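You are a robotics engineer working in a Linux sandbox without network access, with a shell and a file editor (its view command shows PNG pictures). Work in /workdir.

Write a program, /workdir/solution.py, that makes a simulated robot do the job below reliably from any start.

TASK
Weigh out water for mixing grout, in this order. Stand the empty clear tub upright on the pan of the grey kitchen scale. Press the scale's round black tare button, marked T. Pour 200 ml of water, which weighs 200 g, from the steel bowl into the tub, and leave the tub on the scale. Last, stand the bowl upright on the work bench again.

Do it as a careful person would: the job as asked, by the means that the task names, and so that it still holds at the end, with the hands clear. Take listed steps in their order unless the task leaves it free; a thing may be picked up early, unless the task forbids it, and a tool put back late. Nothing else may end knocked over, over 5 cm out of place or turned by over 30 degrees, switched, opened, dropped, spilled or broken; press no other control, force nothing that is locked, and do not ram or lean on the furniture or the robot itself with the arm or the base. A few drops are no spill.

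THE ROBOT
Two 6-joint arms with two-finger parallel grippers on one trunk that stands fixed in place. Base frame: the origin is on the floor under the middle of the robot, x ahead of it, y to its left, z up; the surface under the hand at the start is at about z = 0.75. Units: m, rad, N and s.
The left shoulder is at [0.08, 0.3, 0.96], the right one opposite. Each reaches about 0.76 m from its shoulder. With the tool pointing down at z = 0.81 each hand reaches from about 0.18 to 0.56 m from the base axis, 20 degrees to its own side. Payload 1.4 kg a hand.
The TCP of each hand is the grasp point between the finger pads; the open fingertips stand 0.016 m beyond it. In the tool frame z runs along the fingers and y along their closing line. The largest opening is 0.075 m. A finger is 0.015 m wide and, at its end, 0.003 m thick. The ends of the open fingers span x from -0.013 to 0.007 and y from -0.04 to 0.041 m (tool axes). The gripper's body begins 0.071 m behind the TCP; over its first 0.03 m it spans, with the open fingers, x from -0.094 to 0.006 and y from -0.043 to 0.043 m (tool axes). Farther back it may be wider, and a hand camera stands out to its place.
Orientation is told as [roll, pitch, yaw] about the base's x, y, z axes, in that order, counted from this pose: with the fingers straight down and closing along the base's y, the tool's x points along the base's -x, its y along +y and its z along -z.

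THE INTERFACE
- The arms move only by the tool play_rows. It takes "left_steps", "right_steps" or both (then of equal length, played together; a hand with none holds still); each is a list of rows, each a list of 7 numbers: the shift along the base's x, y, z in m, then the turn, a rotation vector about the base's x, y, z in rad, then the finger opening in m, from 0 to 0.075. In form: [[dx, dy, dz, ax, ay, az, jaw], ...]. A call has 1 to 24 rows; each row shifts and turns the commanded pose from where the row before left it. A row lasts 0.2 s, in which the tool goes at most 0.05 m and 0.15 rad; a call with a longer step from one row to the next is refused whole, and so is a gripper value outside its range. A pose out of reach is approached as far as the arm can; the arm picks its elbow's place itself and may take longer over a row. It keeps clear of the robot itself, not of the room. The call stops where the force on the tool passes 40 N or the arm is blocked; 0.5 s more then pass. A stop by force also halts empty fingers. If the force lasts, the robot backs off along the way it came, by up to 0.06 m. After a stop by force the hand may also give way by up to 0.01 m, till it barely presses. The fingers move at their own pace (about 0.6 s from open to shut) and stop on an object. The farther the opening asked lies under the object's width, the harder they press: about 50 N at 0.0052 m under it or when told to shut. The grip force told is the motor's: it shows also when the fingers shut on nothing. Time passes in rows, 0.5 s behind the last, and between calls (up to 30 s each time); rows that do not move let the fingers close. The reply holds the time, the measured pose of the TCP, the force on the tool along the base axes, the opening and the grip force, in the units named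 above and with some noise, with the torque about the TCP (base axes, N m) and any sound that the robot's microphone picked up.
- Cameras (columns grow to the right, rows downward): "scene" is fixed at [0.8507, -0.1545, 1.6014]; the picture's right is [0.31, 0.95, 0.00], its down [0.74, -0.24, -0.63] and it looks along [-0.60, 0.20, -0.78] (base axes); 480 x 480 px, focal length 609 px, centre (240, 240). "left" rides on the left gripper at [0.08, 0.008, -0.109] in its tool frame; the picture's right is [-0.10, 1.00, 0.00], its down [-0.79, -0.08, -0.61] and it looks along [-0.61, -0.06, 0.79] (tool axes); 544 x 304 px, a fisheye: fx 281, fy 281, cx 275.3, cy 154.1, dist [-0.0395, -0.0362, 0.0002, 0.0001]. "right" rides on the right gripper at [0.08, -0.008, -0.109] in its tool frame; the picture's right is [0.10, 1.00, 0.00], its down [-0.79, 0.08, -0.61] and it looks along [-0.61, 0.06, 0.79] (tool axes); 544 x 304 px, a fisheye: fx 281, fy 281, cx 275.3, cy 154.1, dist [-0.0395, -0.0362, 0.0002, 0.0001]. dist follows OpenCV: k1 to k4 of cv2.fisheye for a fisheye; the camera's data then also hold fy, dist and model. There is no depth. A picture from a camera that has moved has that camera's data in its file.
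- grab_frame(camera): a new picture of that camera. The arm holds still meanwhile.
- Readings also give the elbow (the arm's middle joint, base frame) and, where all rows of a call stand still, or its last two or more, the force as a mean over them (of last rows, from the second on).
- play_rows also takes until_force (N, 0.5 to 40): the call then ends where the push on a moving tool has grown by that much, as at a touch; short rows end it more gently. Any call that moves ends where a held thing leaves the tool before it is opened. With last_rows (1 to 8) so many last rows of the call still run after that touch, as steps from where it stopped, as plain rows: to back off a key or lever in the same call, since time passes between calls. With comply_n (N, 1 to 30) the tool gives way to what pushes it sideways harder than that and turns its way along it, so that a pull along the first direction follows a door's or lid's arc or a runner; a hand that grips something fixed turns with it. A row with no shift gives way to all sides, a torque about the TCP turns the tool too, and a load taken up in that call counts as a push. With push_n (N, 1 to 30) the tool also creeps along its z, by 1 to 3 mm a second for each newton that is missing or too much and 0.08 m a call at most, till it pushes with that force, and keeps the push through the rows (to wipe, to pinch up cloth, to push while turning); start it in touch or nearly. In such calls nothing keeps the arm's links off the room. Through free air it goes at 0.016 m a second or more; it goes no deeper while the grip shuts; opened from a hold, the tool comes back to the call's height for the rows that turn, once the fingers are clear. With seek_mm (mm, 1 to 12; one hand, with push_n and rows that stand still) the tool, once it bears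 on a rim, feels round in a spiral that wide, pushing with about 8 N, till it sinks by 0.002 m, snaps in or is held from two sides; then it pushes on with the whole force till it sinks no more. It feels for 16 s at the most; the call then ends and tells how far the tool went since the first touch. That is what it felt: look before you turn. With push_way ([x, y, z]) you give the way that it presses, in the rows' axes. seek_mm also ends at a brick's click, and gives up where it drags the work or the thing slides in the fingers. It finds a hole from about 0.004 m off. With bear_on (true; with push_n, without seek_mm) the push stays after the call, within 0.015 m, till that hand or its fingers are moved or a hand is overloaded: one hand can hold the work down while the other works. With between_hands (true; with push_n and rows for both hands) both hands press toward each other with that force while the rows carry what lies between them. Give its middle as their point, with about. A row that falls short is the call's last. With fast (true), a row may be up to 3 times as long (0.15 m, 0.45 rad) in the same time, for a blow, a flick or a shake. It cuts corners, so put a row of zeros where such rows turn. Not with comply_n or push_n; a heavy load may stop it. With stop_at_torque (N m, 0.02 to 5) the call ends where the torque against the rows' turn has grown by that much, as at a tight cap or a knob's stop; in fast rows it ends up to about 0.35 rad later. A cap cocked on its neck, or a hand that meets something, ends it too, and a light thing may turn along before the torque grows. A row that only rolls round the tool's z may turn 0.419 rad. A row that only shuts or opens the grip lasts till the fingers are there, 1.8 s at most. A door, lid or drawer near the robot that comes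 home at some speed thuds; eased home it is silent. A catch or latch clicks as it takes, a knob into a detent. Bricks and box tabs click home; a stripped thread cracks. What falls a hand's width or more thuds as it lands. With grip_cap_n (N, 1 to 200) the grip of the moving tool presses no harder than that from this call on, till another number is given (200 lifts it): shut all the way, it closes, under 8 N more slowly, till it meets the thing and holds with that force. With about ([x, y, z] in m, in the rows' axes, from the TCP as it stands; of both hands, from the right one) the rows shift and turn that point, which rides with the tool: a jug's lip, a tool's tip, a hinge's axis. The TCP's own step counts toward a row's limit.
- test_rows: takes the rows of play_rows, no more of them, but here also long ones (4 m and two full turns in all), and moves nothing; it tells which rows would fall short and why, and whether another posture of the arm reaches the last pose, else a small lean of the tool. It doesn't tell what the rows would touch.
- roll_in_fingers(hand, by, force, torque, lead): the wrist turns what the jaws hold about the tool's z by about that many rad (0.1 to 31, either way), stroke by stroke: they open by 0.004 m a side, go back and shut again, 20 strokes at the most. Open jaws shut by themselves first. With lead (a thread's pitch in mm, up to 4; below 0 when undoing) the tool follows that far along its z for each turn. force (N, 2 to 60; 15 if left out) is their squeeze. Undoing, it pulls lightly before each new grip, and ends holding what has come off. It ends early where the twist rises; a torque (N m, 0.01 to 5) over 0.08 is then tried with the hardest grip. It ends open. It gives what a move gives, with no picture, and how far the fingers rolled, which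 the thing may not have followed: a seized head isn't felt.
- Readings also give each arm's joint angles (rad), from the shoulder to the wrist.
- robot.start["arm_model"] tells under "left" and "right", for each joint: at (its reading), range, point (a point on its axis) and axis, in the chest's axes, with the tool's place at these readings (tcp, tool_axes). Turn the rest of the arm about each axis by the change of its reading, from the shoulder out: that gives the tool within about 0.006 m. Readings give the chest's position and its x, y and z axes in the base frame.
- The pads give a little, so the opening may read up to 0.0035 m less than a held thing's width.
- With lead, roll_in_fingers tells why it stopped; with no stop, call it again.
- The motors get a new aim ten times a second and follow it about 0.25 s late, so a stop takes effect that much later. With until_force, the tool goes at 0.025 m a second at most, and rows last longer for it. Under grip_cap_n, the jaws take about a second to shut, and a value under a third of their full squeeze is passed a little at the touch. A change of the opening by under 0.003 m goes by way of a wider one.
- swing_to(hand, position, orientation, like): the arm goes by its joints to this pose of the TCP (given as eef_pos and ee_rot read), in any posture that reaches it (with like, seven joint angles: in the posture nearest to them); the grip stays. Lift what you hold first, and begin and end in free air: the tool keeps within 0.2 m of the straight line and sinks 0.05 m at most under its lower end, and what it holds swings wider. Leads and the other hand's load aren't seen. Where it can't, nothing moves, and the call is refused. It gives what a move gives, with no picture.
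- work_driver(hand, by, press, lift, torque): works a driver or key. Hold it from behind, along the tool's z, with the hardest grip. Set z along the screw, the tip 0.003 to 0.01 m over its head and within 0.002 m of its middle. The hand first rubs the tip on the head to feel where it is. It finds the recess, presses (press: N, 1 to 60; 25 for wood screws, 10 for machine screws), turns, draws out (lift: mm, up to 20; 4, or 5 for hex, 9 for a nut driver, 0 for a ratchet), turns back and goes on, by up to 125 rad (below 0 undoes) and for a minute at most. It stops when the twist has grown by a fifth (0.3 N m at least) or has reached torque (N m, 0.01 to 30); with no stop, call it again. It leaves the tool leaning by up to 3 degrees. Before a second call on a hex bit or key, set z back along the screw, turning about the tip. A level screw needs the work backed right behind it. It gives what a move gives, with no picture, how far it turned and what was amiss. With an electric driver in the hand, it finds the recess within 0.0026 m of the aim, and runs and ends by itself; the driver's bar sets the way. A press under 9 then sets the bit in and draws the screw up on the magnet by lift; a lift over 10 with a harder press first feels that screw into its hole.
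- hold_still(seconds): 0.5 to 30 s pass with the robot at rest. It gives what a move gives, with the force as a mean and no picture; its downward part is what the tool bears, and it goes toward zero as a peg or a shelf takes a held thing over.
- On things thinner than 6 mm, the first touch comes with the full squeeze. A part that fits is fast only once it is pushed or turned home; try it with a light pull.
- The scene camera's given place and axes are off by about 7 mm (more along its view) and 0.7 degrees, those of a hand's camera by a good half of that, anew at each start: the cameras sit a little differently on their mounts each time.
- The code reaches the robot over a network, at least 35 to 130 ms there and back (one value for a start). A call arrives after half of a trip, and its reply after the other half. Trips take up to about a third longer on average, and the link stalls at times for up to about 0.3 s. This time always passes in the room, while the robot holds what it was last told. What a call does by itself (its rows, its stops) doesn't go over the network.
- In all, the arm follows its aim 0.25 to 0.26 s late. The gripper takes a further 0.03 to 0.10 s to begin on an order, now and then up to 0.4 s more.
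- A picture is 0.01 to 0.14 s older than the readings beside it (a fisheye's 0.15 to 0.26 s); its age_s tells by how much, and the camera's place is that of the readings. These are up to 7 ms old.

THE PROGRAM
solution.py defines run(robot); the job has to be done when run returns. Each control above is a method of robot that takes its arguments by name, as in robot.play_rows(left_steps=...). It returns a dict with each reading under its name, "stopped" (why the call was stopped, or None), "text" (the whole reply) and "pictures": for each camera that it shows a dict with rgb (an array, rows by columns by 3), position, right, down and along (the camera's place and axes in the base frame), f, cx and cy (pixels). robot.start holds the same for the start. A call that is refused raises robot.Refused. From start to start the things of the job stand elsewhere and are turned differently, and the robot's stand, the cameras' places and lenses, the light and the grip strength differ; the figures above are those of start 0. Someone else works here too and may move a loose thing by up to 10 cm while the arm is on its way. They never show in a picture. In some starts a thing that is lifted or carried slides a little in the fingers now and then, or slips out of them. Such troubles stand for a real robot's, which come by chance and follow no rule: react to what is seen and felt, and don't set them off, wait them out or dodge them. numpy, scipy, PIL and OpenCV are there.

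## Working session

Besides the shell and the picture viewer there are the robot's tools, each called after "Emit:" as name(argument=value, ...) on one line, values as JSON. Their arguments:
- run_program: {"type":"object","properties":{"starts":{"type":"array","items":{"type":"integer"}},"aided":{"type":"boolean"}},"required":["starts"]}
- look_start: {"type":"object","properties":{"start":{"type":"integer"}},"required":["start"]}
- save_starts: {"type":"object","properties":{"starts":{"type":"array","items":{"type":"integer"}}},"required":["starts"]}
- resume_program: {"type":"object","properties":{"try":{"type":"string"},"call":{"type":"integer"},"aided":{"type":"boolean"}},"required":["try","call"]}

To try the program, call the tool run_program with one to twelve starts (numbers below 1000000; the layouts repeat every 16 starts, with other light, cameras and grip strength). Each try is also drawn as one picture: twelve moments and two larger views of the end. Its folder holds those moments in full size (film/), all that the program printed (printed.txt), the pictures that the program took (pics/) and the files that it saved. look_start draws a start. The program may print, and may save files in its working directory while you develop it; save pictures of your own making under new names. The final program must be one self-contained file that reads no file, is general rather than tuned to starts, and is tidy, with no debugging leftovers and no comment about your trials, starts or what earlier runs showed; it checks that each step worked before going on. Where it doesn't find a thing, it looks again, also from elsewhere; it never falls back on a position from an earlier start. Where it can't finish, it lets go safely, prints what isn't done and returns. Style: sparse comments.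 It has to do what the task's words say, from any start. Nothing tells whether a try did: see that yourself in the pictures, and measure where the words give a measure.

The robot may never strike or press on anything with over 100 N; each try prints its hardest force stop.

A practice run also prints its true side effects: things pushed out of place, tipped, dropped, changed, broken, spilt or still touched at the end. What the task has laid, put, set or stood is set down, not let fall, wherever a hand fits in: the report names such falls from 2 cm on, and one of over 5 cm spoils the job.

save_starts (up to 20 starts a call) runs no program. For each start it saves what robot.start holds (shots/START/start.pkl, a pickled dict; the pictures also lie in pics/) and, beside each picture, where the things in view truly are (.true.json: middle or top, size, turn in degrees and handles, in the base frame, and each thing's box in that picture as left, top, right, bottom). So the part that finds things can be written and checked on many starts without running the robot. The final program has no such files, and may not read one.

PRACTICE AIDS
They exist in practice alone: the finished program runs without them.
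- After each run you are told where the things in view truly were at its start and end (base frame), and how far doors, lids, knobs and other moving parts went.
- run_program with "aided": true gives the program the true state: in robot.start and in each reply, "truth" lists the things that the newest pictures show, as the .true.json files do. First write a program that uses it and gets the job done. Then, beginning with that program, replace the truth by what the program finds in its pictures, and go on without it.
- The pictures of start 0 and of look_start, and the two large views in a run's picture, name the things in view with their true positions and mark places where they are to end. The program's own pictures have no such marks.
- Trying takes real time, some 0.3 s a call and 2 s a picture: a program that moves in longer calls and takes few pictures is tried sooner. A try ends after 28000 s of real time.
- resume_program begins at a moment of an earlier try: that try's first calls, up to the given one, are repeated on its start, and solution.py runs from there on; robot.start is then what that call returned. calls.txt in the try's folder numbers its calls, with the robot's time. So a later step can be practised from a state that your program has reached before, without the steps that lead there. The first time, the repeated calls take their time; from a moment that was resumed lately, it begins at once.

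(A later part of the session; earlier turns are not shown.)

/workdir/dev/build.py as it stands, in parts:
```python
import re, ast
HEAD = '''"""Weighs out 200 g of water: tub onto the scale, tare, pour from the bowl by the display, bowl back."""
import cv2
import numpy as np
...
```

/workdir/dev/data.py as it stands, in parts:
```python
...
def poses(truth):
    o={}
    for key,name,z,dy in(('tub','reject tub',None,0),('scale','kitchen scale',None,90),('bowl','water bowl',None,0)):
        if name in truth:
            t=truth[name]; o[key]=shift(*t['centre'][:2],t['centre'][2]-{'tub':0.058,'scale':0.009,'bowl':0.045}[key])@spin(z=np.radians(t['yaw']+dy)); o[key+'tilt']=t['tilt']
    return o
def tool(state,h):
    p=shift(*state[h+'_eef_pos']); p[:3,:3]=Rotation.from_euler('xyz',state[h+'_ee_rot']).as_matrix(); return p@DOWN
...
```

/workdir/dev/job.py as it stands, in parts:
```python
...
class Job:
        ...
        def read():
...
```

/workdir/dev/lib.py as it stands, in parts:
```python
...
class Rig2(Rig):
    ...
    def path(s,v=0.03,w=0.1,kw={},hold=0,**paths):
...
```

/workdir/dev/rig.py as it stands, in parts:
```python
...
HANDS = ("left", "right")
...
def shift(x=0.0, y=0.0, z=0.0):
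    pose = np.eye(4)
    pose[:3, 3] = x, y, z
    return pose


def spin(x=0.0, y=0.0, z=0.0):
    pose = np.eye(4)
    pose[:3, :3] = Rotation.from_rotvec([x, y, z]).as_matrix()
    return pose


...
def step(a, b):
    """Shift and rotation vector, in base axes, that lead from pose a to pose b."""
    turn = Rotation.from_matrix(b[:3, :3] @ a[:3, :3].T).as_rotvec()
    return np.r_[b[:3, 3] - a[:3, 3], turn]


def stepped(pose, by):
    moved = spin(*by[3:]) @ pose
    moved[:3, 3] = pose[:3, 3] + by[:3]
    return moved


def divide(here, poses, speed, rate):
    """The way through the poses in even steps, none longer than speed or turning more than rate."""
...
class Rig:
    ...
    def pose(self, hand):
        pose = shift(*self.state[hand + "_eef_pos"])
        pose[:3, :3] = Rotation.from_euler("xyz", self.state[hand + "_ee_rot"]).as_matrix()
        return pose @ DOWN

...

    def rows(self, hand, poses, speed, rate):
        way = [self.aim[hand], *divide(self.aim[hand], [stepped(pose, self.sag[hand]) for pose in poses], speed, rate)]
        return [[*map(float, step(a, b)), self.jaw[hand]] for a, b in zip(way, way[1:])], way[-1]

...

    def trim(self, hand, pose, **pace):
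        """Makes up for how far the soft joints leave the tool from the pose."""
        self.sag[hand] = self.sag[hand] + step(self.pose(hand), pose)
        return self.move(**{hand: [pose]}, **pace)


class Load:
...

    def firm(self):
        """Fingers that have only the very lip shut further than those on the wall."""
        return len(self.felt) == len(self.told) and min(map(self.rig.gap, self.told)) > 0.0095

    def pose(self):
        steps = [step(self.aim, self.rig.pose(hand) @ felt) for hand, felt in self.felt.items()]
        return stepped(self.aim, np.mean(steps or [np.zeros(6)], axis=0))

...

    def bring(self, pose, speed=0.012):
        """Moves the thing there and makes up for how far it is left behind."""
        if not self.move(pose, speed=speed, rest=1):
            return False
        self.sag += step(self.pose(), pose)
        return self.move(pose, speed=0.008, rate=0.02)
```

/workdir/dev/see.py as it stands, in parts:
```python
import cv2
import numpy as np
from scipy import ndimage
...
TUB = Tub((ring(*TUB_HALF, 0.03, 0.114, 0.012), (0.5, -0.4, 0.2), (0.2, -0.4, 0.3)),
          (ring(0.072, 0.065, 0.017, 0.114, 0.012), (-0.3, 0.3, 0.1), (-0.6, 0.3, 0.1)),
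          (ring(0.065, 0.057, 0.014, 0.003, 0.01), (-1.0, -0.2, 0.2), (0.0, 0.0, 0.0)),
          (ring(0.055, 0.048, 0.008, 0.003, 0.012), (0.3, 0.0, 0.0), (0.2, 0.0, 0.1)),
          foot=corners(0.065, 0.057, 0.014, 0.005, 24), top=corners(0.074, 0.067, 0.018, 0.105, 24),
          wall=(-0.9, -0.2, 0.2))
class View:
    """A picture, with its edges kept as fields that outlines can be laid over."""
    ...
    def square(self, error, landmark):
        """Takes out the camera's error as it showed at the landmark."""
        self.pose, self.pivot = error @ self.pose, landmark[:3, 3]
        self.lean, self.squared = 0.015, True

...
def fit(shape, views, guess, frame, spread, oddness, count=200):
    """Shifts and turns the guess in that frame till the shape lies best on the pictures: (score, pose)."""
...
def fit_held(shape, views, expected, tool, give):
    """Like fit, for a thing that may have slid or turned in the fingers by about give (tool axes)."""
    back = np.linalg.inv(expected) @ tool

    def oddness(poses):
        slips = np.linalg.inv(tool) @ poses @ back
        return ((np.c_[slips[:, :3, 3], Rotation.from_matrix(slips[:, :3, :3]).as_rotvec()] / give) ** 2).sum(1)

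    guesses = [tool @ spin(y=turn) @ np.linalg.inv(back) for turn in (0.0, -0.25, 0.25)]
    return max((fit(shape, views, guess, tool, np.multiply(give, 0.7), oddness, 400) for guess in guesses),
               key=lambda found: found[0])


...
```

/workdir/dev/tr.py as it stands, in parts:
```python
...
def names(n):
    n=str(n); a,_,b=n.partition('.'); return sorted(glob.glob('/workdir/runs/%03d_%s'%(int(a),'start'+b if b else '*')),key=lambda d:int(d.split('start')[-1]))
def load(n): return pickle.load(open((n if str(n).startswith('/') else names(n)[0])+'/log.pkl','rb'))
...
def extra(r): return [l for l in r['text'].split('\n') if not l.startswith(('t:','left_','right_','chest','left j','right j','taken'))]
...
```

View /workdir/pics/v.png

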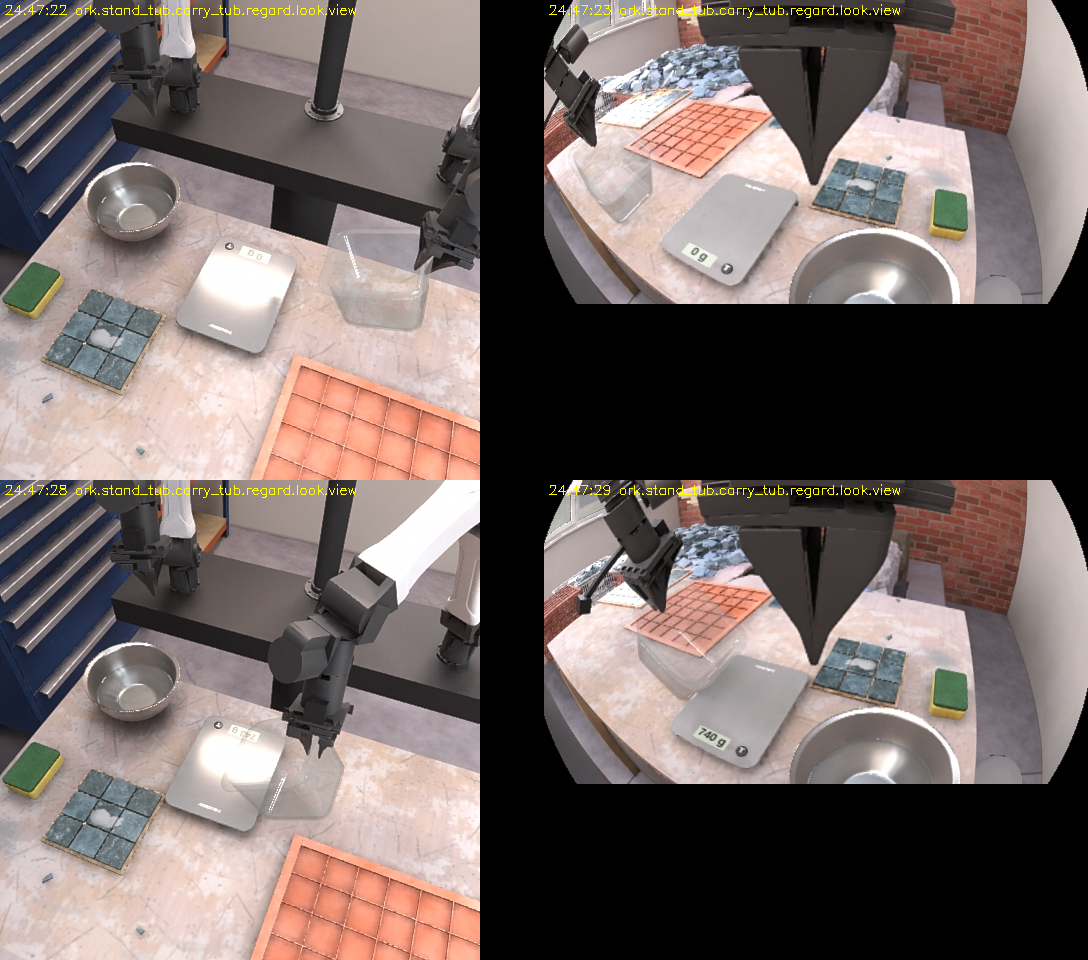

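```bash
cd /workdir/dev; cat > slip3.py <<'EOF'
from data import *
from see import *
def show(n,a=0,b=10**6):
    L=tr.load(n)
    for i,x in enumerate(L):
        if not a<=i<=b or x['call'] not in('play_rows','hold_still') or 'carry_tub' not in x['tag']: continue
        r=x['r']; t=x['truth'].get('reject tub'); c=np.array(t['centre']); s=x['truth']['kitchen scale']
        rows=x['kw'].get('left_steps')
        print(i,r['t'],x['tag'][-12:],len(rows) if rows else 0,'%s %.1f/%d F%s M%s'%(np.round((np.array(r['left_eef_pos'])-c)*1000).astype(int),1000*r['left_finger_gap'],r['left_gripper_force'],np.round(r['left_contact_force']).astype(int),r['left_moment']),np.round(r['left_ee_rot'],2),c,t['yaw'],t['tilt'],s['centre'][:2],*[l[:60] for l in tr.extra(r)])
if __name__=='__main__':
  for n in sys.argv[1:]:
    for d in tr.names(n): print(d); show(d)
EOF
python slip3.py 24.47 24.49 13.13 24.38 24.48 | cut -c1-200
```

```text
/workdir/runs/024_start47
11 19.7 ub.reach_tub 9 [ -9  75 106] 74.9/0 F[0 1 3] M[0.02, 0.04, -0.09] [-0.17 -0.4   0.16] [0.352 0.193 0.808] -86.0 0 [0.42, -0.02]
18 26.0 ub.reach_tub 8 [-7 76 26] 74.9/0 F[1 0 2] M[0.0, 0.06, -0.01] [-0.17 -0.4   0.16] [0.352 0.193 0.808] -86.0 0 [0.42, -0.02]
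19 27.1 ub.carry_tub 1 [-3 75 24] 14.3/51 F[0 1 1] M[-0.17, 0.05, 0.01] [-0.17 -0.4   0.16] [0.348 0.194 0.808] -89.0 0 [0.42, -0.02]
20 29.1 ub.carry_tub 7 [-2 75 27] 14.3/51 F[ 0  0 -6] M[0.15, 0.03, -0.01] [-0.13 -0.35  0.14] [0.333 0.199 0.855] -89.0 3 [0.42, -0.02]
21 30.2 ub.carry_tub 3 [-6 50 69] 15.5/51 F[ 1  0 -1] M[0.1, 0.1, 0.03] [-0.17 -0.41  0.16] [0.353 0.22  0.832] -89.0 23 [0.42, -0.02]
27 36.6 ub.carry_tub 17 [-4 31 80] 15.5/50 F[-4 10  4] M[0.64, 0.41, -0.28] [ 0.08 -0.44  0.05] [0.436 0.079 0.838] -89.0 36 [0.425, -0.04]
33 41.2 ub.carry_tub 5 [-6 51 68] 15.5/50 F[8 3 0] M[0.87, 0.24, -0.17] [-0.23 -0.39  0.26] [0.446 0.034 0.831] -86.0 20 [0.428, -0.103]
34 42.7 ub.carry_tub 5 [-8 59 59] 15.5/50 F[-3  9  0] M[1.45, 0.02, -0.15] [-0.39 -0.38  0.32] [ 0.454 -0.01   0.837] -85.0 12 [0.428, -0.153]
35 46.5 ub.carry_tub 16 [-1 78 37] 15.5/51 F[0 0 3] M[0.24, 0.23, -0.07] [-0.67 -0.33  0.35] [ 0.44  -0.083  0.83 ] -91.0 5 [0.429, -0.158]
36 47.6 ub.carry_tub 1 [ 2 77 45] 59.9/0 F[-2  1  2] M[0.14, 0.06, -0.01] [-0.7  -0.35  0.36] [ 0.442 -0.086  0.826] -91.0 0 [0.429, -0.158]
56 67.8 ub.reach_tub 8 [  1  77 109] 74.6/0 F[1 0 2] M[0.03, 0.07, -0.06] [-0.18 -0.4   0.06] [ 0.442 -0.086  0.826] -91.0 0 [0.429, -0.158]
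63 74.4 ub.reach_tub 8 [ 0 76 29] 74.6/0 F[0 1 1] M[-0.02, 0.08, -0.07] [-0.17 -0.4   0.07] [ 0.442 -0.086  0.826] -91.0 0 [0.429, -0.158]
64 75.5 ub.carry_tub 1 [ 3 78 27] 14.7/51 F[1 0 2] M[0.07, 0.24, 0.02] [-0.17 -0.4   0.07] [ 0.439 -0.087  0.826] -94.0 0 [0.429, -0.158]
65 77.1 ub.carry_tub 5 [ 5 75 34] 14.7/50 F[-1  1 -5] M[0.15, 0.01, 0.03] [-0.09 -0.34  0.04] [ 0.426 -0.072  0.838] -94.0 5 [0.429, -0.158]
66 78.5 ub.carry_tub 4 [ 3 77 30] 14.7/50 F[ 1  0 -6] M[0.26, 0.01, -0.03] [-0.14 -0.39  0.06] [ 0.439 -0.084  0.862] -94.0 2 [0.429, -0.158]
72 82.1 ub.carry_tub 7 [ 4 77 31] 14.7/51 F[-2  3 -4] M[0.2, 0.03, 0.0] [-0.16 -0.4   0.07] [ 0.451 -0.162  0.877] -93.0 1 [0.429, -0.158]
78 84.8 ub.carry_tub 2 [ 3 77 32] 14.7/51 F[ 1 -1 -5] M[0.25, 0.05, -0.03] [-0.14 -0.39  0.09] [ 0.447 -0.154  0.846] -92.0 2 [0.429, -0.158]
79 85.7 ub.carry_tub 2 [ 0 78 29] 14.7/50 F[ 3 -3 -4] M[0.28, 0.06, -0.03] [-0.18 -0.41  0.12] [ 0.453 -0.159  0.864] -91.0 0 [0.429, -0.158]
80 89.9 ub.carry_tub 18 [ 4 75 25] 14.6/50 F[ 4 -3  3] M[0.32, 0.1, -0.04] [-0.27 -0.48  0.16] [ 0.451 -0.16   0.827] -92.0 1 [0.429, -0.158]
81 91.0 ub.carry_tub 1 [ 3 75 24] 60.1/0 F[0 1 0] M[0.07, -0.02, 0.02] [-0.27 -0.47  0.17] [ 0.451 -0.16   0.826] -92.0 0 [0.429, -0.158]
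/workdir/runs/024_start49
11 20.6 ub.reach_tub 10 [ 45  72 107] 74.8/0 F[0 1 1] M[0.1, 0.05, 0.03] [-0.15 -0.4  -0.44] [0.35  0.229 0.808] -119.0 0 [0.42, -0.02]
18 26.9 ub.reach_tub 8 [45 72 26] 74.8/0 F[1 0 2] M[0.0, 0.12, -0.03] [-0.15 -0.4  -0.44] [0.35  0.229 0.808] -119.0 0 [0.42, -0.02]
19 28.1 ub.carry_tub 1 [36 66 25] 14.8/59 F[-1  1  2] M[-0.03, -0.22, -0.03] [-0.17 -0.4  -0.44] [0.358 0.233 0.808] -115.0 0 [0.42, -0.02]
20 30.1 ub.carry_tub 7 [26 56 64] 16.0/60 F[ 3  0 -4] M[0.12, -0.13, 0.04] [-0.15 -0.37 -0.44] [0.365 0.247 0.823] -113.0 15 [0.42, -0.02]
21 31.0 ub.carry_tub 2 [25 53 66] 15.6/59 F[-1  0 -5] M[0.22, -0.05, -0.01] [-0.17 -0.38 -0.44] [0.365 0.248 0.825] -114.0 17 [0.42, -0.02]
27 37.9 ub.carry_tub 19 [ 4 69 53] 15.1/60 F[-6  3 -4] M[0.25, 0.04, -0.09] [-0.42 -0.34  0.04] [ 0.429 -0.012  0.859] -92.0 6 [0.42, -0.02]
33 41.7 ub.carry_tub 3 [ 5 73 47] 15.1/60 F[ 0  0 -1] M[0.32, 0.04, 0.02] [-0.48 -0.32  0.08] [ 0.433 -0.012  0.854] -91.0 4 [0.42, -0.02]
34 42.5 ub.carry_tub 1 [ 5 75 44] 15.1/59 F[-3  1 -2] M[0.39, 0.06, 0.06] [-0.52 -0.31  0.1 ] [ 0.436 -0.021  0.858] -91.0 2 [0.42, -0.02]
35 45.7 ub.carry_tub 13 [ 1 75 40] 15.1/60 F[2 0 4] M[0.47, 0.2, -0.04] [-0.58 -0.34  0.12] [ 0.439 -0.018  0.829] -90.0 3 [0.42, -0.02]
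36 46.7 ub.carry_tub 1 [ 3 75 41] 59.8/0 F[0 1 1] M[0.09, 0.04, -0.04] [-0.59 -0.36  0.12] [ 0.439 -0.02   0.826] -91.0 0 [0.42, -0.02]
/workdir/runs/013_start13
11 33.0 ub.reach_tub 10 [-27  76 106] 75.0/0 F[0 1 1] M[-0.01, 0.07, -0.05] [-0.17 -0.4   0.39] [0.353 0.166 0.808] 106.0 0 [0.42, -0.07]
18 43.2 ub.reach_tub 8 [-28  79  24] 75.0/0 F[1 0 1] M[-0.05, 0.01, -0.01] [-0.17 -0.39  0.41] [0.353 0.166 0.808] 106.0 0 [0.42, -0.07]
19 44.4 ub.carry_tub 1 [-28  73  24] 14.4/57 F[-1 -1  1] M[0.1, 0.15, 0.05] [-0.17 -0.4   0.41] [0.353 0.172 0.808] 108.0 0 [0.42, -0.07]
20 46.5 ub.carry_tub 7 [-24  70  28] 14.3/56 F[ 0  0 -7] M[0.18, 0.04, -0.02] [-0.11 -0.35  0.38] [0.334 0.18  0.854] 107.0 4 [0.42, -0.07]
21 47.7 ub.carry_tub 3 [-26  70  26] 14.3/56 F[ 2  0 -6] M[0.17, 0.12, -0.09] [-0.15 -0.39  0.4 ] [0.348 0.178 0.868] 107.0 1 [0.42, -0.07]
27 55.2 ub.carry_tub 17 [-8 75 26] 14.3/57 F[-4  4 -4] M[0.18, -0.04, 0.01] [-0.17 -0.44  0.14] [ 0.454 -0.058  0.864] 92.0 2 [0.42, -0.07]
33 60.0 ub.carry_tub 3 [-7 74 31] 14.3/57 F[-5  4 -4] M[0.2, 0.03, -0.04] [-0.11 -0.38  0.14] [ 0.448 -0.056  0.847] 93.0 4 [0.42, -0.07]
34 60.9 ub.carry_tub 1 [-7 74 30] 14.3/56 F[-8  8 -3] M[0.25, -0.05, -0.06] [-0.13 -0.37  0.14] [ 0.447 -0.065  0.85 ] 93.0 3 [0.42, -0.07]
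35 64.1 ub.carry_tub 13 [-8 76 25] 14.3/57 F[2 0 7] M[0.29, 0.09, 0.03] [-0.19 -0.41  0.17] [ 0.459 -0.077  0.826] 93.0 0 [0.42, -0.07]
36 65.2 ub.carry_tub 1 [-8 75 15] 59.7/0 F[0 0 1] M[0.14, 0.03, 0.0] [-0.2  -0.4   0.17] [ 0.459 -0.077  0.826] 93.0 0 [0.42, -0.07]
56 95.8 ub.reach_tub 10 [  5  84 109] 74.9/0 F[ 0 -1  1] M[-0.02, 0.06, -0.01] [-0.17 -0.4   0.16] [ 0.459 -0.077  0.826] 93.0 0 [0.42, -0.07]
63 105.9 ub.reach_tub 8 [ 4 87 30] 74.9/0 F[0 0 2] M[0.01, 0.05, 0.02] [-0.17 -0.4   0.16] [ 0.459 -0.077  0.826] 93.0 0 [0.42, -0.07]
64 107.1 ub.carry_tub 1 [ 4 80 29] 14.8/57 F[-2  1  1] M[0.15, 0.14, 0.04] [-0.18 -0.4   0.16] [ 0.459 -0.07   0.826] 93.0 0 [0.42, -0.07]
65 108.8 ub.carry_tub 5 [ 7 77 37] 14.9/56 F[ 5 -5 -3] M[0.26, 0.05, 0.04] [-0.1  -0.34  0.13] [ 0.444 -0.055  0.836] 93.0 6 [0.42, -0.07]
66 110.2 ub.carry_tub 4 [ 6 77 34] 14.9/56 F[ 1 -2 -4] M[0.27, 0.02, -0.04] [-0.14 -0.39  0.14] [ 0.456 -0.062  0.857] 93.0 2 [0.42, -0.07]
72 115.1 ub.carry_tub 4 [ 4 77 31] 14.9/56 F[ 3 -2 -3] M[0.26, 0.02, 0.04] [-0.18 -0.42  0.14] [ 0.441 -0.068  0.87 ] 92.0 1 [0.42, -0.07]
78 119.2 ub.carry_tub 2 [ 5 76 31] 14.9/57 F[ 3 -2 -3] M[0.23, -0.01, 0.01] [-0.18 -0.42  0.13] [ 0.438 -0.068  0.865] 91.0 2 [0.42, -0.07]
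79 120.0 ub.carry_tub 1 [ 5 76 30] 14.9/57 F[ 0  2 -4] M[0.25, -0.02, -0.07] [-0.19 -0.43  0.13] [ 0.437 -0.071  0.865] 91.0 2 [0.42, -0.07]
80 123.7 ub.carry_tub 15 [ 8 76 27] 14.8/56 F[0 0 3] M[0.31, 0.27, -0.02] [-0.23 -0.46  0.14] [ 0.437 -0.076  0.828] 89.0 2 [0.42, -0.07]
81 124.9 ub.carry_tub 1 [12 69 32] 59.7/0 F[-1  0  1] M[0.14, 0.03, -0.01] [-0.27 -0.48  0.16] [ 0.439 -0.077  0.826] 90.0 0 [0.42, -0.07]
/workdir/runs/024_start38
11 21.0 ub.reach_tub 12 [ 42  58 109] 74.8/0 F[2 1 2] M[-0.02, 0.07, -0.03] [-0.16 -0.4  -0.67] [0.399 0.267 0.808] -134.0 0 [0.47, -0.07]
18 26.8 ub.reach_tub 8 [44 60 29] 74.8/0 F[0 0 2] M[0.01, 0.04, 0.05] [-0.16 -0.4  -0.66] [0.399 0.267 0.808] -134.0 0 [0.47, -0.07]
19 28.4 ub.carry_tub 1 [45 60 27] 15.1/51 F[1 1 3] M[-0.23, 0.3, -0.09] [-0.16 -0.4  -0.66] [0.398 0.266 0.808] -134.0 0 [0.47, -0.07]
20 30.3 ub.carry_tub 7 [46 57 30] 14.6/51 F[-1  0 -5] M[0.1, -0.13, 0.05] [-0.17 -0.37 -0.67] [0.393 0.271 0.852] -134.0 3 [0.47, -0.07]
21 31.5 ub.carry_tub 3 [45 58 30] 14.6/52 F[ 1  0 -4] M[0.21, -0.14, 0.02] [-0.15 -0.38 -0.68] [0.397 0.271 0.865] -134.0 3 [0.47, -0.07]
27 38.7 ub.carry_tub 20 [-11  71  33] 14.5/51 F[-5  5 -5] M[0.15, 0.08, -0.09] [-0.18 -0.39  0.1 ] [ 0.488 -0.052  0.862] -89.0 10 [0.47, -0.07]
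33 42.7 ub.carry_tub 3 [-5 76 27] 14.5/52 F[ 0  0 -1] M[0.3, 0.14, -0.06] [-0.28 -0.3   0.12] [ 0.478 -0.062  0.858] -91.0 3 [0.47, -0.07]
34 43.5 ub.carry_tub 1 [-5 78 24] 14.5/52 F[-4  2 -3] M[0.32, 0.06, -0.01] [-0.33 -0.3   0.13] [ 0.485 -0.07   0.856] -91.0 1 [0.47, -0.07]
35 46.4 ub.carry_tub 12 [-4 77 18] 14.6/52 F[ 3 -1  5] M[0.42, 0.4, -0.11] [-0.39 -0.32  0.15] [ 0.482 -0.066  0.829] -91.0 3 [0.47, -0.07]
36 47.6 ub.carry_tub 1 [ 2 75 19] 60.3/0 F[0 1 1] M[0.04, 0.06, -0.02] [-0.41 -0.34  0.15] [ 0.482 -0.067  0.826] -91.0 0 [0.47, -0.07]
/workdir/runs/024_start48
11 20.4 ub.reach_tub 13 [ 60  63 107] 74.7/0 F[2 1 2] M[0.03, 0.1, 0.05] [-0.15 -0.39 -0.79] [0.351 0.26  0.808] 41.0 0 [0.42, -0.07]
18 26.9 ub.reach_tub 8 [62 68 28] 74.7/0 F[ 0 -1  1] M[0.08, 0.02, -0.02] [-0.15 -0.4  -0.78] [0.351 0.26  0.808] 41.0 0 [0.42, -0.07]
19 28.1 ub.carry_tub 1 [50 59 28] 14.1/50 F[ 0 -1  2] M[0.03, -0.04, 0.0] [-0.16 -0.4  -0.77] [0.361 0.267 0.808] 42.0 0 [0.42, -0.07]
20 30.1 ub.carry_tub 7 [49 59 29] 14.1/49 F[ 0  0 -6] M[0.1, -0.25, 0.02] [-0.16 -0.38 -0.77] [0.361 0.27  0.856] 42.0 1 [0.42, -0.07]
21 31.1 ub.carry_tub 2 [49 58 29] 14.1/49 F[-4 -2 -5] M[0.18, -0.22, 0.02] [-0.15 -0.39 -0.77] [0.362 0.27  0.867] 42.0 1 [0.42, -0.07]
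27 38.3 ub.carry_tub 20 [-11  67  36] 14.1/49 F[-5  4 -4] M[0.13, 0.0, -0.04] [-0.12 -0.4   0.04] [ 0.441 -0.05   0.858] 90.0 6 [0.42, -0.07]
33 42.2 ub.carry_tub 3 [-9 63 39] 14.0/49 F[-2  1 -3] M[0.19, -0.02, -0.05] [-0.18 -0.35  0.06] [ 0.431 -0.056  0.853] 89.0 7 [0.42, -0.07]
34 43.0 ub.carry_tub 1 [-8 65 37] 14.0/50 F[-4  2 -3] M[0.31, 0.03, -0.01] [-0.21 -0.34  0.06] [ 0.433 -0.063  0.849] 89.0 6 [0.42, -0.07]
35 46.0 ub.carry_tub 12 [-8 68 30] 14.0/50 F[ 3 -1  4] M[0.18, 0.06, -0.04] [-0.3  -0.38  0.09] [ 0.437 -0.074  0.826] 89.0 0 [0.42, -0.07]
36 48.0 ub.carry_tub 1 [-8 68 30] 60.2/0 F[ 0 -1  0] M[-0.01, -0.01, 0.03] [-0.3  -0.38  0.09] [ 0.437 -0.074  0.826] 89.0 0 [0.42, -0.07]
```

```bash
cd /workdir/dev; cat > t41.py <<'EOF'
from data import *
from see import *
import job, time
from multiprocessing import Pool
def fit_held2(shape, views, expected, tool, give, slips):
    back = np.linalg.inv(expected) @ tool
    def oddness(poses):
        s = np.linalg.inv(tool) @ poses @ back
        return ((np.c_[s[:, :3, 3], Rotation.from_matrix(s[:, :3, :3]).as_rotvec()] / give) ** 2).sum(1)
    out=[fit(shape, views, tool @ slip @ np.linalg.inv(back), tool, np.multiply(give, 0.7), oddness, 400) for slip in slips]
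    return out
def case(a):
    d,i=a; L=tr.load(d); x=L[i]; w=x['what']; T=poses(x['truth']); views=[]
    st=[y['r'] for y in L[:i] if 'left_eef_pos' in y['r']][-1]
    sc=[y for y in L[:i] if y['call']=='note' and y['tag']=='scale'][-2:]
    for y in sc:
        name=y['what'][0][5:]
        if y['what'][0] not in w[0]: continue
        cam='scene' if name.startswith('scene') else 'right'; k=int(name[len(cam):])
        v=View(L[k]['r']['pictures'][cam],None if cam=='scene' else tool(st,'right'))
        v.square(T['scale']@np.linalg.inv(y['what'][2]),T['scale']); views.append(v)
    tl=tool(st,'left'); res=''
    def hinge(a,s): return shift(z=s-0.035)@spin(x=a)@shift(z=0.035)
    slips=[np.eye(4),spin(y=-0.25),spin(y=0.25),hinge(-0.2,0.01),hinge(-0.4,0.02),hinge(-0.6,0.02)]
    t0=time.process_time()
    out=fit_held2(TUB,views,w[3],tl,(0.02,0.008,0.012,0.08,0.2,0.07),slips)
    s,p=max(out,key=lambda f:f[0]); h=shift(z=0.058)
    sl=np.linalg.inv(tl)@p@np.linalg.inv(w[3])@tl
    return '%s:%d old %d new %s err %s lean %d true %d slip %s cpu %.1f'%(d[14:],i,w[1],[round(f[0]) for f in out],np.round(((p@h)-(T['tub']@h))[:3,3]*1000).astype(int),np.degrees(np.arccos(p[2,2])),T['tubtilt'],np.round(step(np.eye(4),sl)*[1000,1000,1000,57,57,57]).astype(int),time.process_time()-t0)
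if __name__=='__main__':
    jobs=[]
    for n in sys.argv[1:]:
        for d in tr.names(n):
            jobs+=[(d,i) for i,x in enumerate(tr.load(d)) if x['call']=='note' and x['tag']=='held' and i<40]
    for r in Pool(4).imap(case,jobs): print(r,flush=True)
EOF
nproc; OMP_NUM_THREADS=1 python t41.py 24.47 24.49 13.24 13.3 13.4 24.38 24.48 13.13
```

```text
2
024_start47:26 old 75 new [77, 77, 77, 135, 134, 134] err [-2  0  3] lean 22 true 23 slip [  3  14  13 -19  -2  13] cpu 2.9
024_start47:32 old 62 new [57, 57, 50, 58, 91, 91] err [-4  0  2] lean 35 true 36 slip [ -1  10   5 -21  -4  10] cpu 2.8
024_start49:26 old 144 new [82, 77, 82, 101, 101, 83] err [-2 -2 27] lean 15 true 17 slip [  3   5  -6 -17  -2   0] cpu 2.8
024_start49:32 old 169 new [94, 94, 114, 94, 94, 94] err [-8  5 16] lean 3 true 6 slip [ 11  -5 -18  -2  -1   0] cpu 2.8
013_start24:26 old 135 new [134, 105, 135, 134, 134, 134] err [ 0 -4  5] lean 20 true 21 slip [  1  10  13 -16  -3  12] cpu 2.7
013_start24:32 old 152 new [142, 142, 142, 142, 142, 43] err [-3 -4  3] lean 3 true 5 slip [ 1 -5  1 -1  1  2] cpu 2.7
013_start3:26 old 175 new [164, 164, 164, 164, 164, 36] err [-2 -7  7] lean 0 true 1 slip [ 5 -3 -6  1  0  0] cpu 2.7
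013_start3:32 old 120 new [99, 99, 99, 99, 51, 47] err [-2 -7  7] lean 3 true 5 slip [ 1 -5 -5 -1  0  2] cpu 2.7
013_start4:26 old 173 new [169, 169, 169, 169, 169, 63] err [ -7 -15   7] lean 1 true 1 slip [ -9 -15   4   0   0   0] cpu 2.6
013_start4:32 old 155 new [120, 120, 120, 120, 121, 121] err [ -8 -16   8] lean 5 true 6 slip [-4 -1 -3 -4  0  2] cpu 2.6
024_start38:26 old 205 new [192, 192, 192, 192, 192, 192] err [-5 -7  7] lean 2 true 3 slip [-9 -8  1 -2  0  2] cpu 2.6
024_start38:32 old 142 new [125, 125, 125, 125, 125, 125] err [-5 -9  7] lean 9 true 10 slip [-6 -6 -6 -6 -5  4] cpu 2.8
024_start48:26 old 127 new [131, 131, 131, 131, 131, 38] err [-1  3  3] lean 3 true 1 slip [-6  1  5 -1  2 -1] cpu 2.6
024_start48:32 old 111 new [97, 97, 97, 97, 97, 59] err [-1  3 -1] lean 6 true 6 slip [-1  3  7 -3 -5  2] cpu 2.7
013_start13:26 old 92 new [92, 92, 92, 92, 92, 92] err [-1  1  3] lean 2 true 1 slip [-7  1  0  0  2  4] cpu 1.5
013_start13:32 old 62 new [66, 60, 60, 66, 66, 60] err [ 2  3 -3] lean 1 true 2 slip [-5 -2 10  1  1  3] cpu 1.5
```

```bash
cd /workdir/dev; mkdir -p old; cp rig.py see.py job.py old/; python - <<'EOF'
import re
def sub(f,a,b):
    s=open(f).read(); assert s.count(a)==1,(f,a,s.count(a)); open(f,'w').write(s.replace(a,b))

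# ---- rig
sub('rig.py','import cv2\n','import re\nimport cv2\n')
s=open('rig.py').read()
a=s.index('    def rows(self, hand'); b=s.index('    def trim(self')
s=s[:a]+'''    def way(self, hand, poses, speed, rate):
        return [self.aim[hand], *divide(self.aim[hand], [stepped(pose, self.sag[hand]) for pose in poses], speed, rate)]

    def steps(self, ways):
        return {hand + "_steps": [[*map(float, step(a, b)), self.jaw[hand]] for a, b in zip(way, way[1:])]
                for hand, way in ways.items()}

    def reaches(self, **goals):
        ways = {hand: self.way(hand, poses, 9.0, 9.0) for hand, poses in goals.items()}
        return "would fall short" not in self.robot.test_rows(**self.steps(ways))["text"]

    def move(self, left=(), right=(), speed=0.03, rate=0.1, rest=0):
        """Goes through the poses; False if a touch or the arm's reach cut it short."""
        ways = {hand: self.way(hand, poses, speed, rate) for hand, poses in zip(HANDS, (left, right)) if len(poses)}
        count = max(map(len, ways.values())) + rest
        ways = {hand: way + way[-1:] * (count - len(way)) for hand, way in ways.items()}
        for first in range(0, count - 1, 24):
            part = {hand: way[first:first + 25] for hand, way in ways.items()}
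            self.state = self.robot.play_rows(**self.steps(part))
            short = dict(re.findall(r"(left|right) hand out of reach\\D*(\\d+)", self.state["text"]))
            last = min(map(int, short.values()), default=-1)
            for hand, way in part.items():
                self.aim[hand] = self.pose(hand) if self.state["stopped"] or hand in short else way[last]
            if self.state["stopped"] or short:
                return False
        return True

'''+s[b:]
a=s.index('    def firm(self)'); b=s.index('    def pose(self):\n        steps')
s=s[:a]+'''    def firm(self):
        """Fingers that have only the very lip shut further than those on the wall."""
        return len(self.felt) == len(self.told) and min(map(self.rig.gap, self.told)) > 0.0095

'''+s[b:]
a=s.index('    def bring(self')
s=s[:a]+'''    def bring(self, pose, speed=0.012):
        """Moves the thing there and makes up for how far it is left behind, and one hand below the other."""
        if not self.move(pose, speed=speed, rest=1):
            return False
        self.sag += step(self.pose(), pose)
        low = {hand: (pose @ np.linalg.inv(felt) - self.rig.pose(hand))[2, 3] for hand, felt in self.felt.items()}
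        for hand in low:
            sag = self.rig.sag[hand]
            sag[2] = np.clip(sag[2] + low[hand] - np.mean([*low.values()]), -0.012, 0.012)
        return self.move(pose, speed=0.008, rate=0.02)

    def relax(self):
        self.sag = np.zeros(6)
        self.rig.sag.update({hand: np.zeros(6) for hand in self.told})
'''
open('rig.py','w').write(s)

# ---- see
sub('see.py','''    guesses = [tool @ spin(y=turn) @ np.linalg.inv(back) for turn in (0.0, -0.25, 0.25)]
''','''    slips = [np.eye(4), spin(y=-0.25), spin(y=0.25)]
    slips += [shift(z=-0.02) @ spin(x=hinge) @ shift(z=0.035) for hinge in (-0.25, -0.5)]
    guesses = [tool @ slip @ np.linalg.inv(back) for slip in slips]
''')
EOF
grep -n "options" job.py exp.py | head; grep -rh "stopped in" ../runs/*/printed.txt | head -3; python - <<'EOF'
import sys; sys.path.insert(0,'/workdir/dev')
import tr,glob,collections,re
c=collections.Counter()
for d in glob.glob('/workdir/runs/0[12]*'):
    try: L=tr.load(d)
    except Exception: continue
    for x in L:
        if x['call'] in('play_rows','hold_still'):
            for l in tr.extra(x['r']): c[re.sub(r'[\d.]+','#',l)[:260]]+=1
for k,v in c.most_common(): print(v,k)
EOF
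```

```text
touch 23.4 [0.36 0.45 0.74] err mm [ 9.6  1.4 26.9] mrad [17. -7.  0.] F [-0.2, -0.3, 1.1] stopped in row 3 (left hand): the force on the tool changed by as much as was asked; the commanded pose now lies on the row's line, as far along as the tool got 
stopped in row 3 (left hand): the force on the tool changed by as much as was asked; the commanded pose now lies on the row's line, as far along as the tool got
   ! ['stopped in row 6 (left hand): the held thing left the tool; the commanded pose is now the measured one']
24 heard: click
22 left hand out of reach, approached as far as the arm can: row # (row #: joint # at its end (# is at the shoulder); short by # m and # rad)
13 right hand out of reach, approached as far as the arm can: row # (row #: joint # at its end (# is at the shoulder); short by # m and # rad)
4 left hand out of reach, approached as far as the arm can: row # (row #: the arm can't take that pose from this posture; short by # m and # rad)
3 stopped in row # (right hand): the held thing left the tool; the commanded pose is now the measured one
1 heard: thud
```

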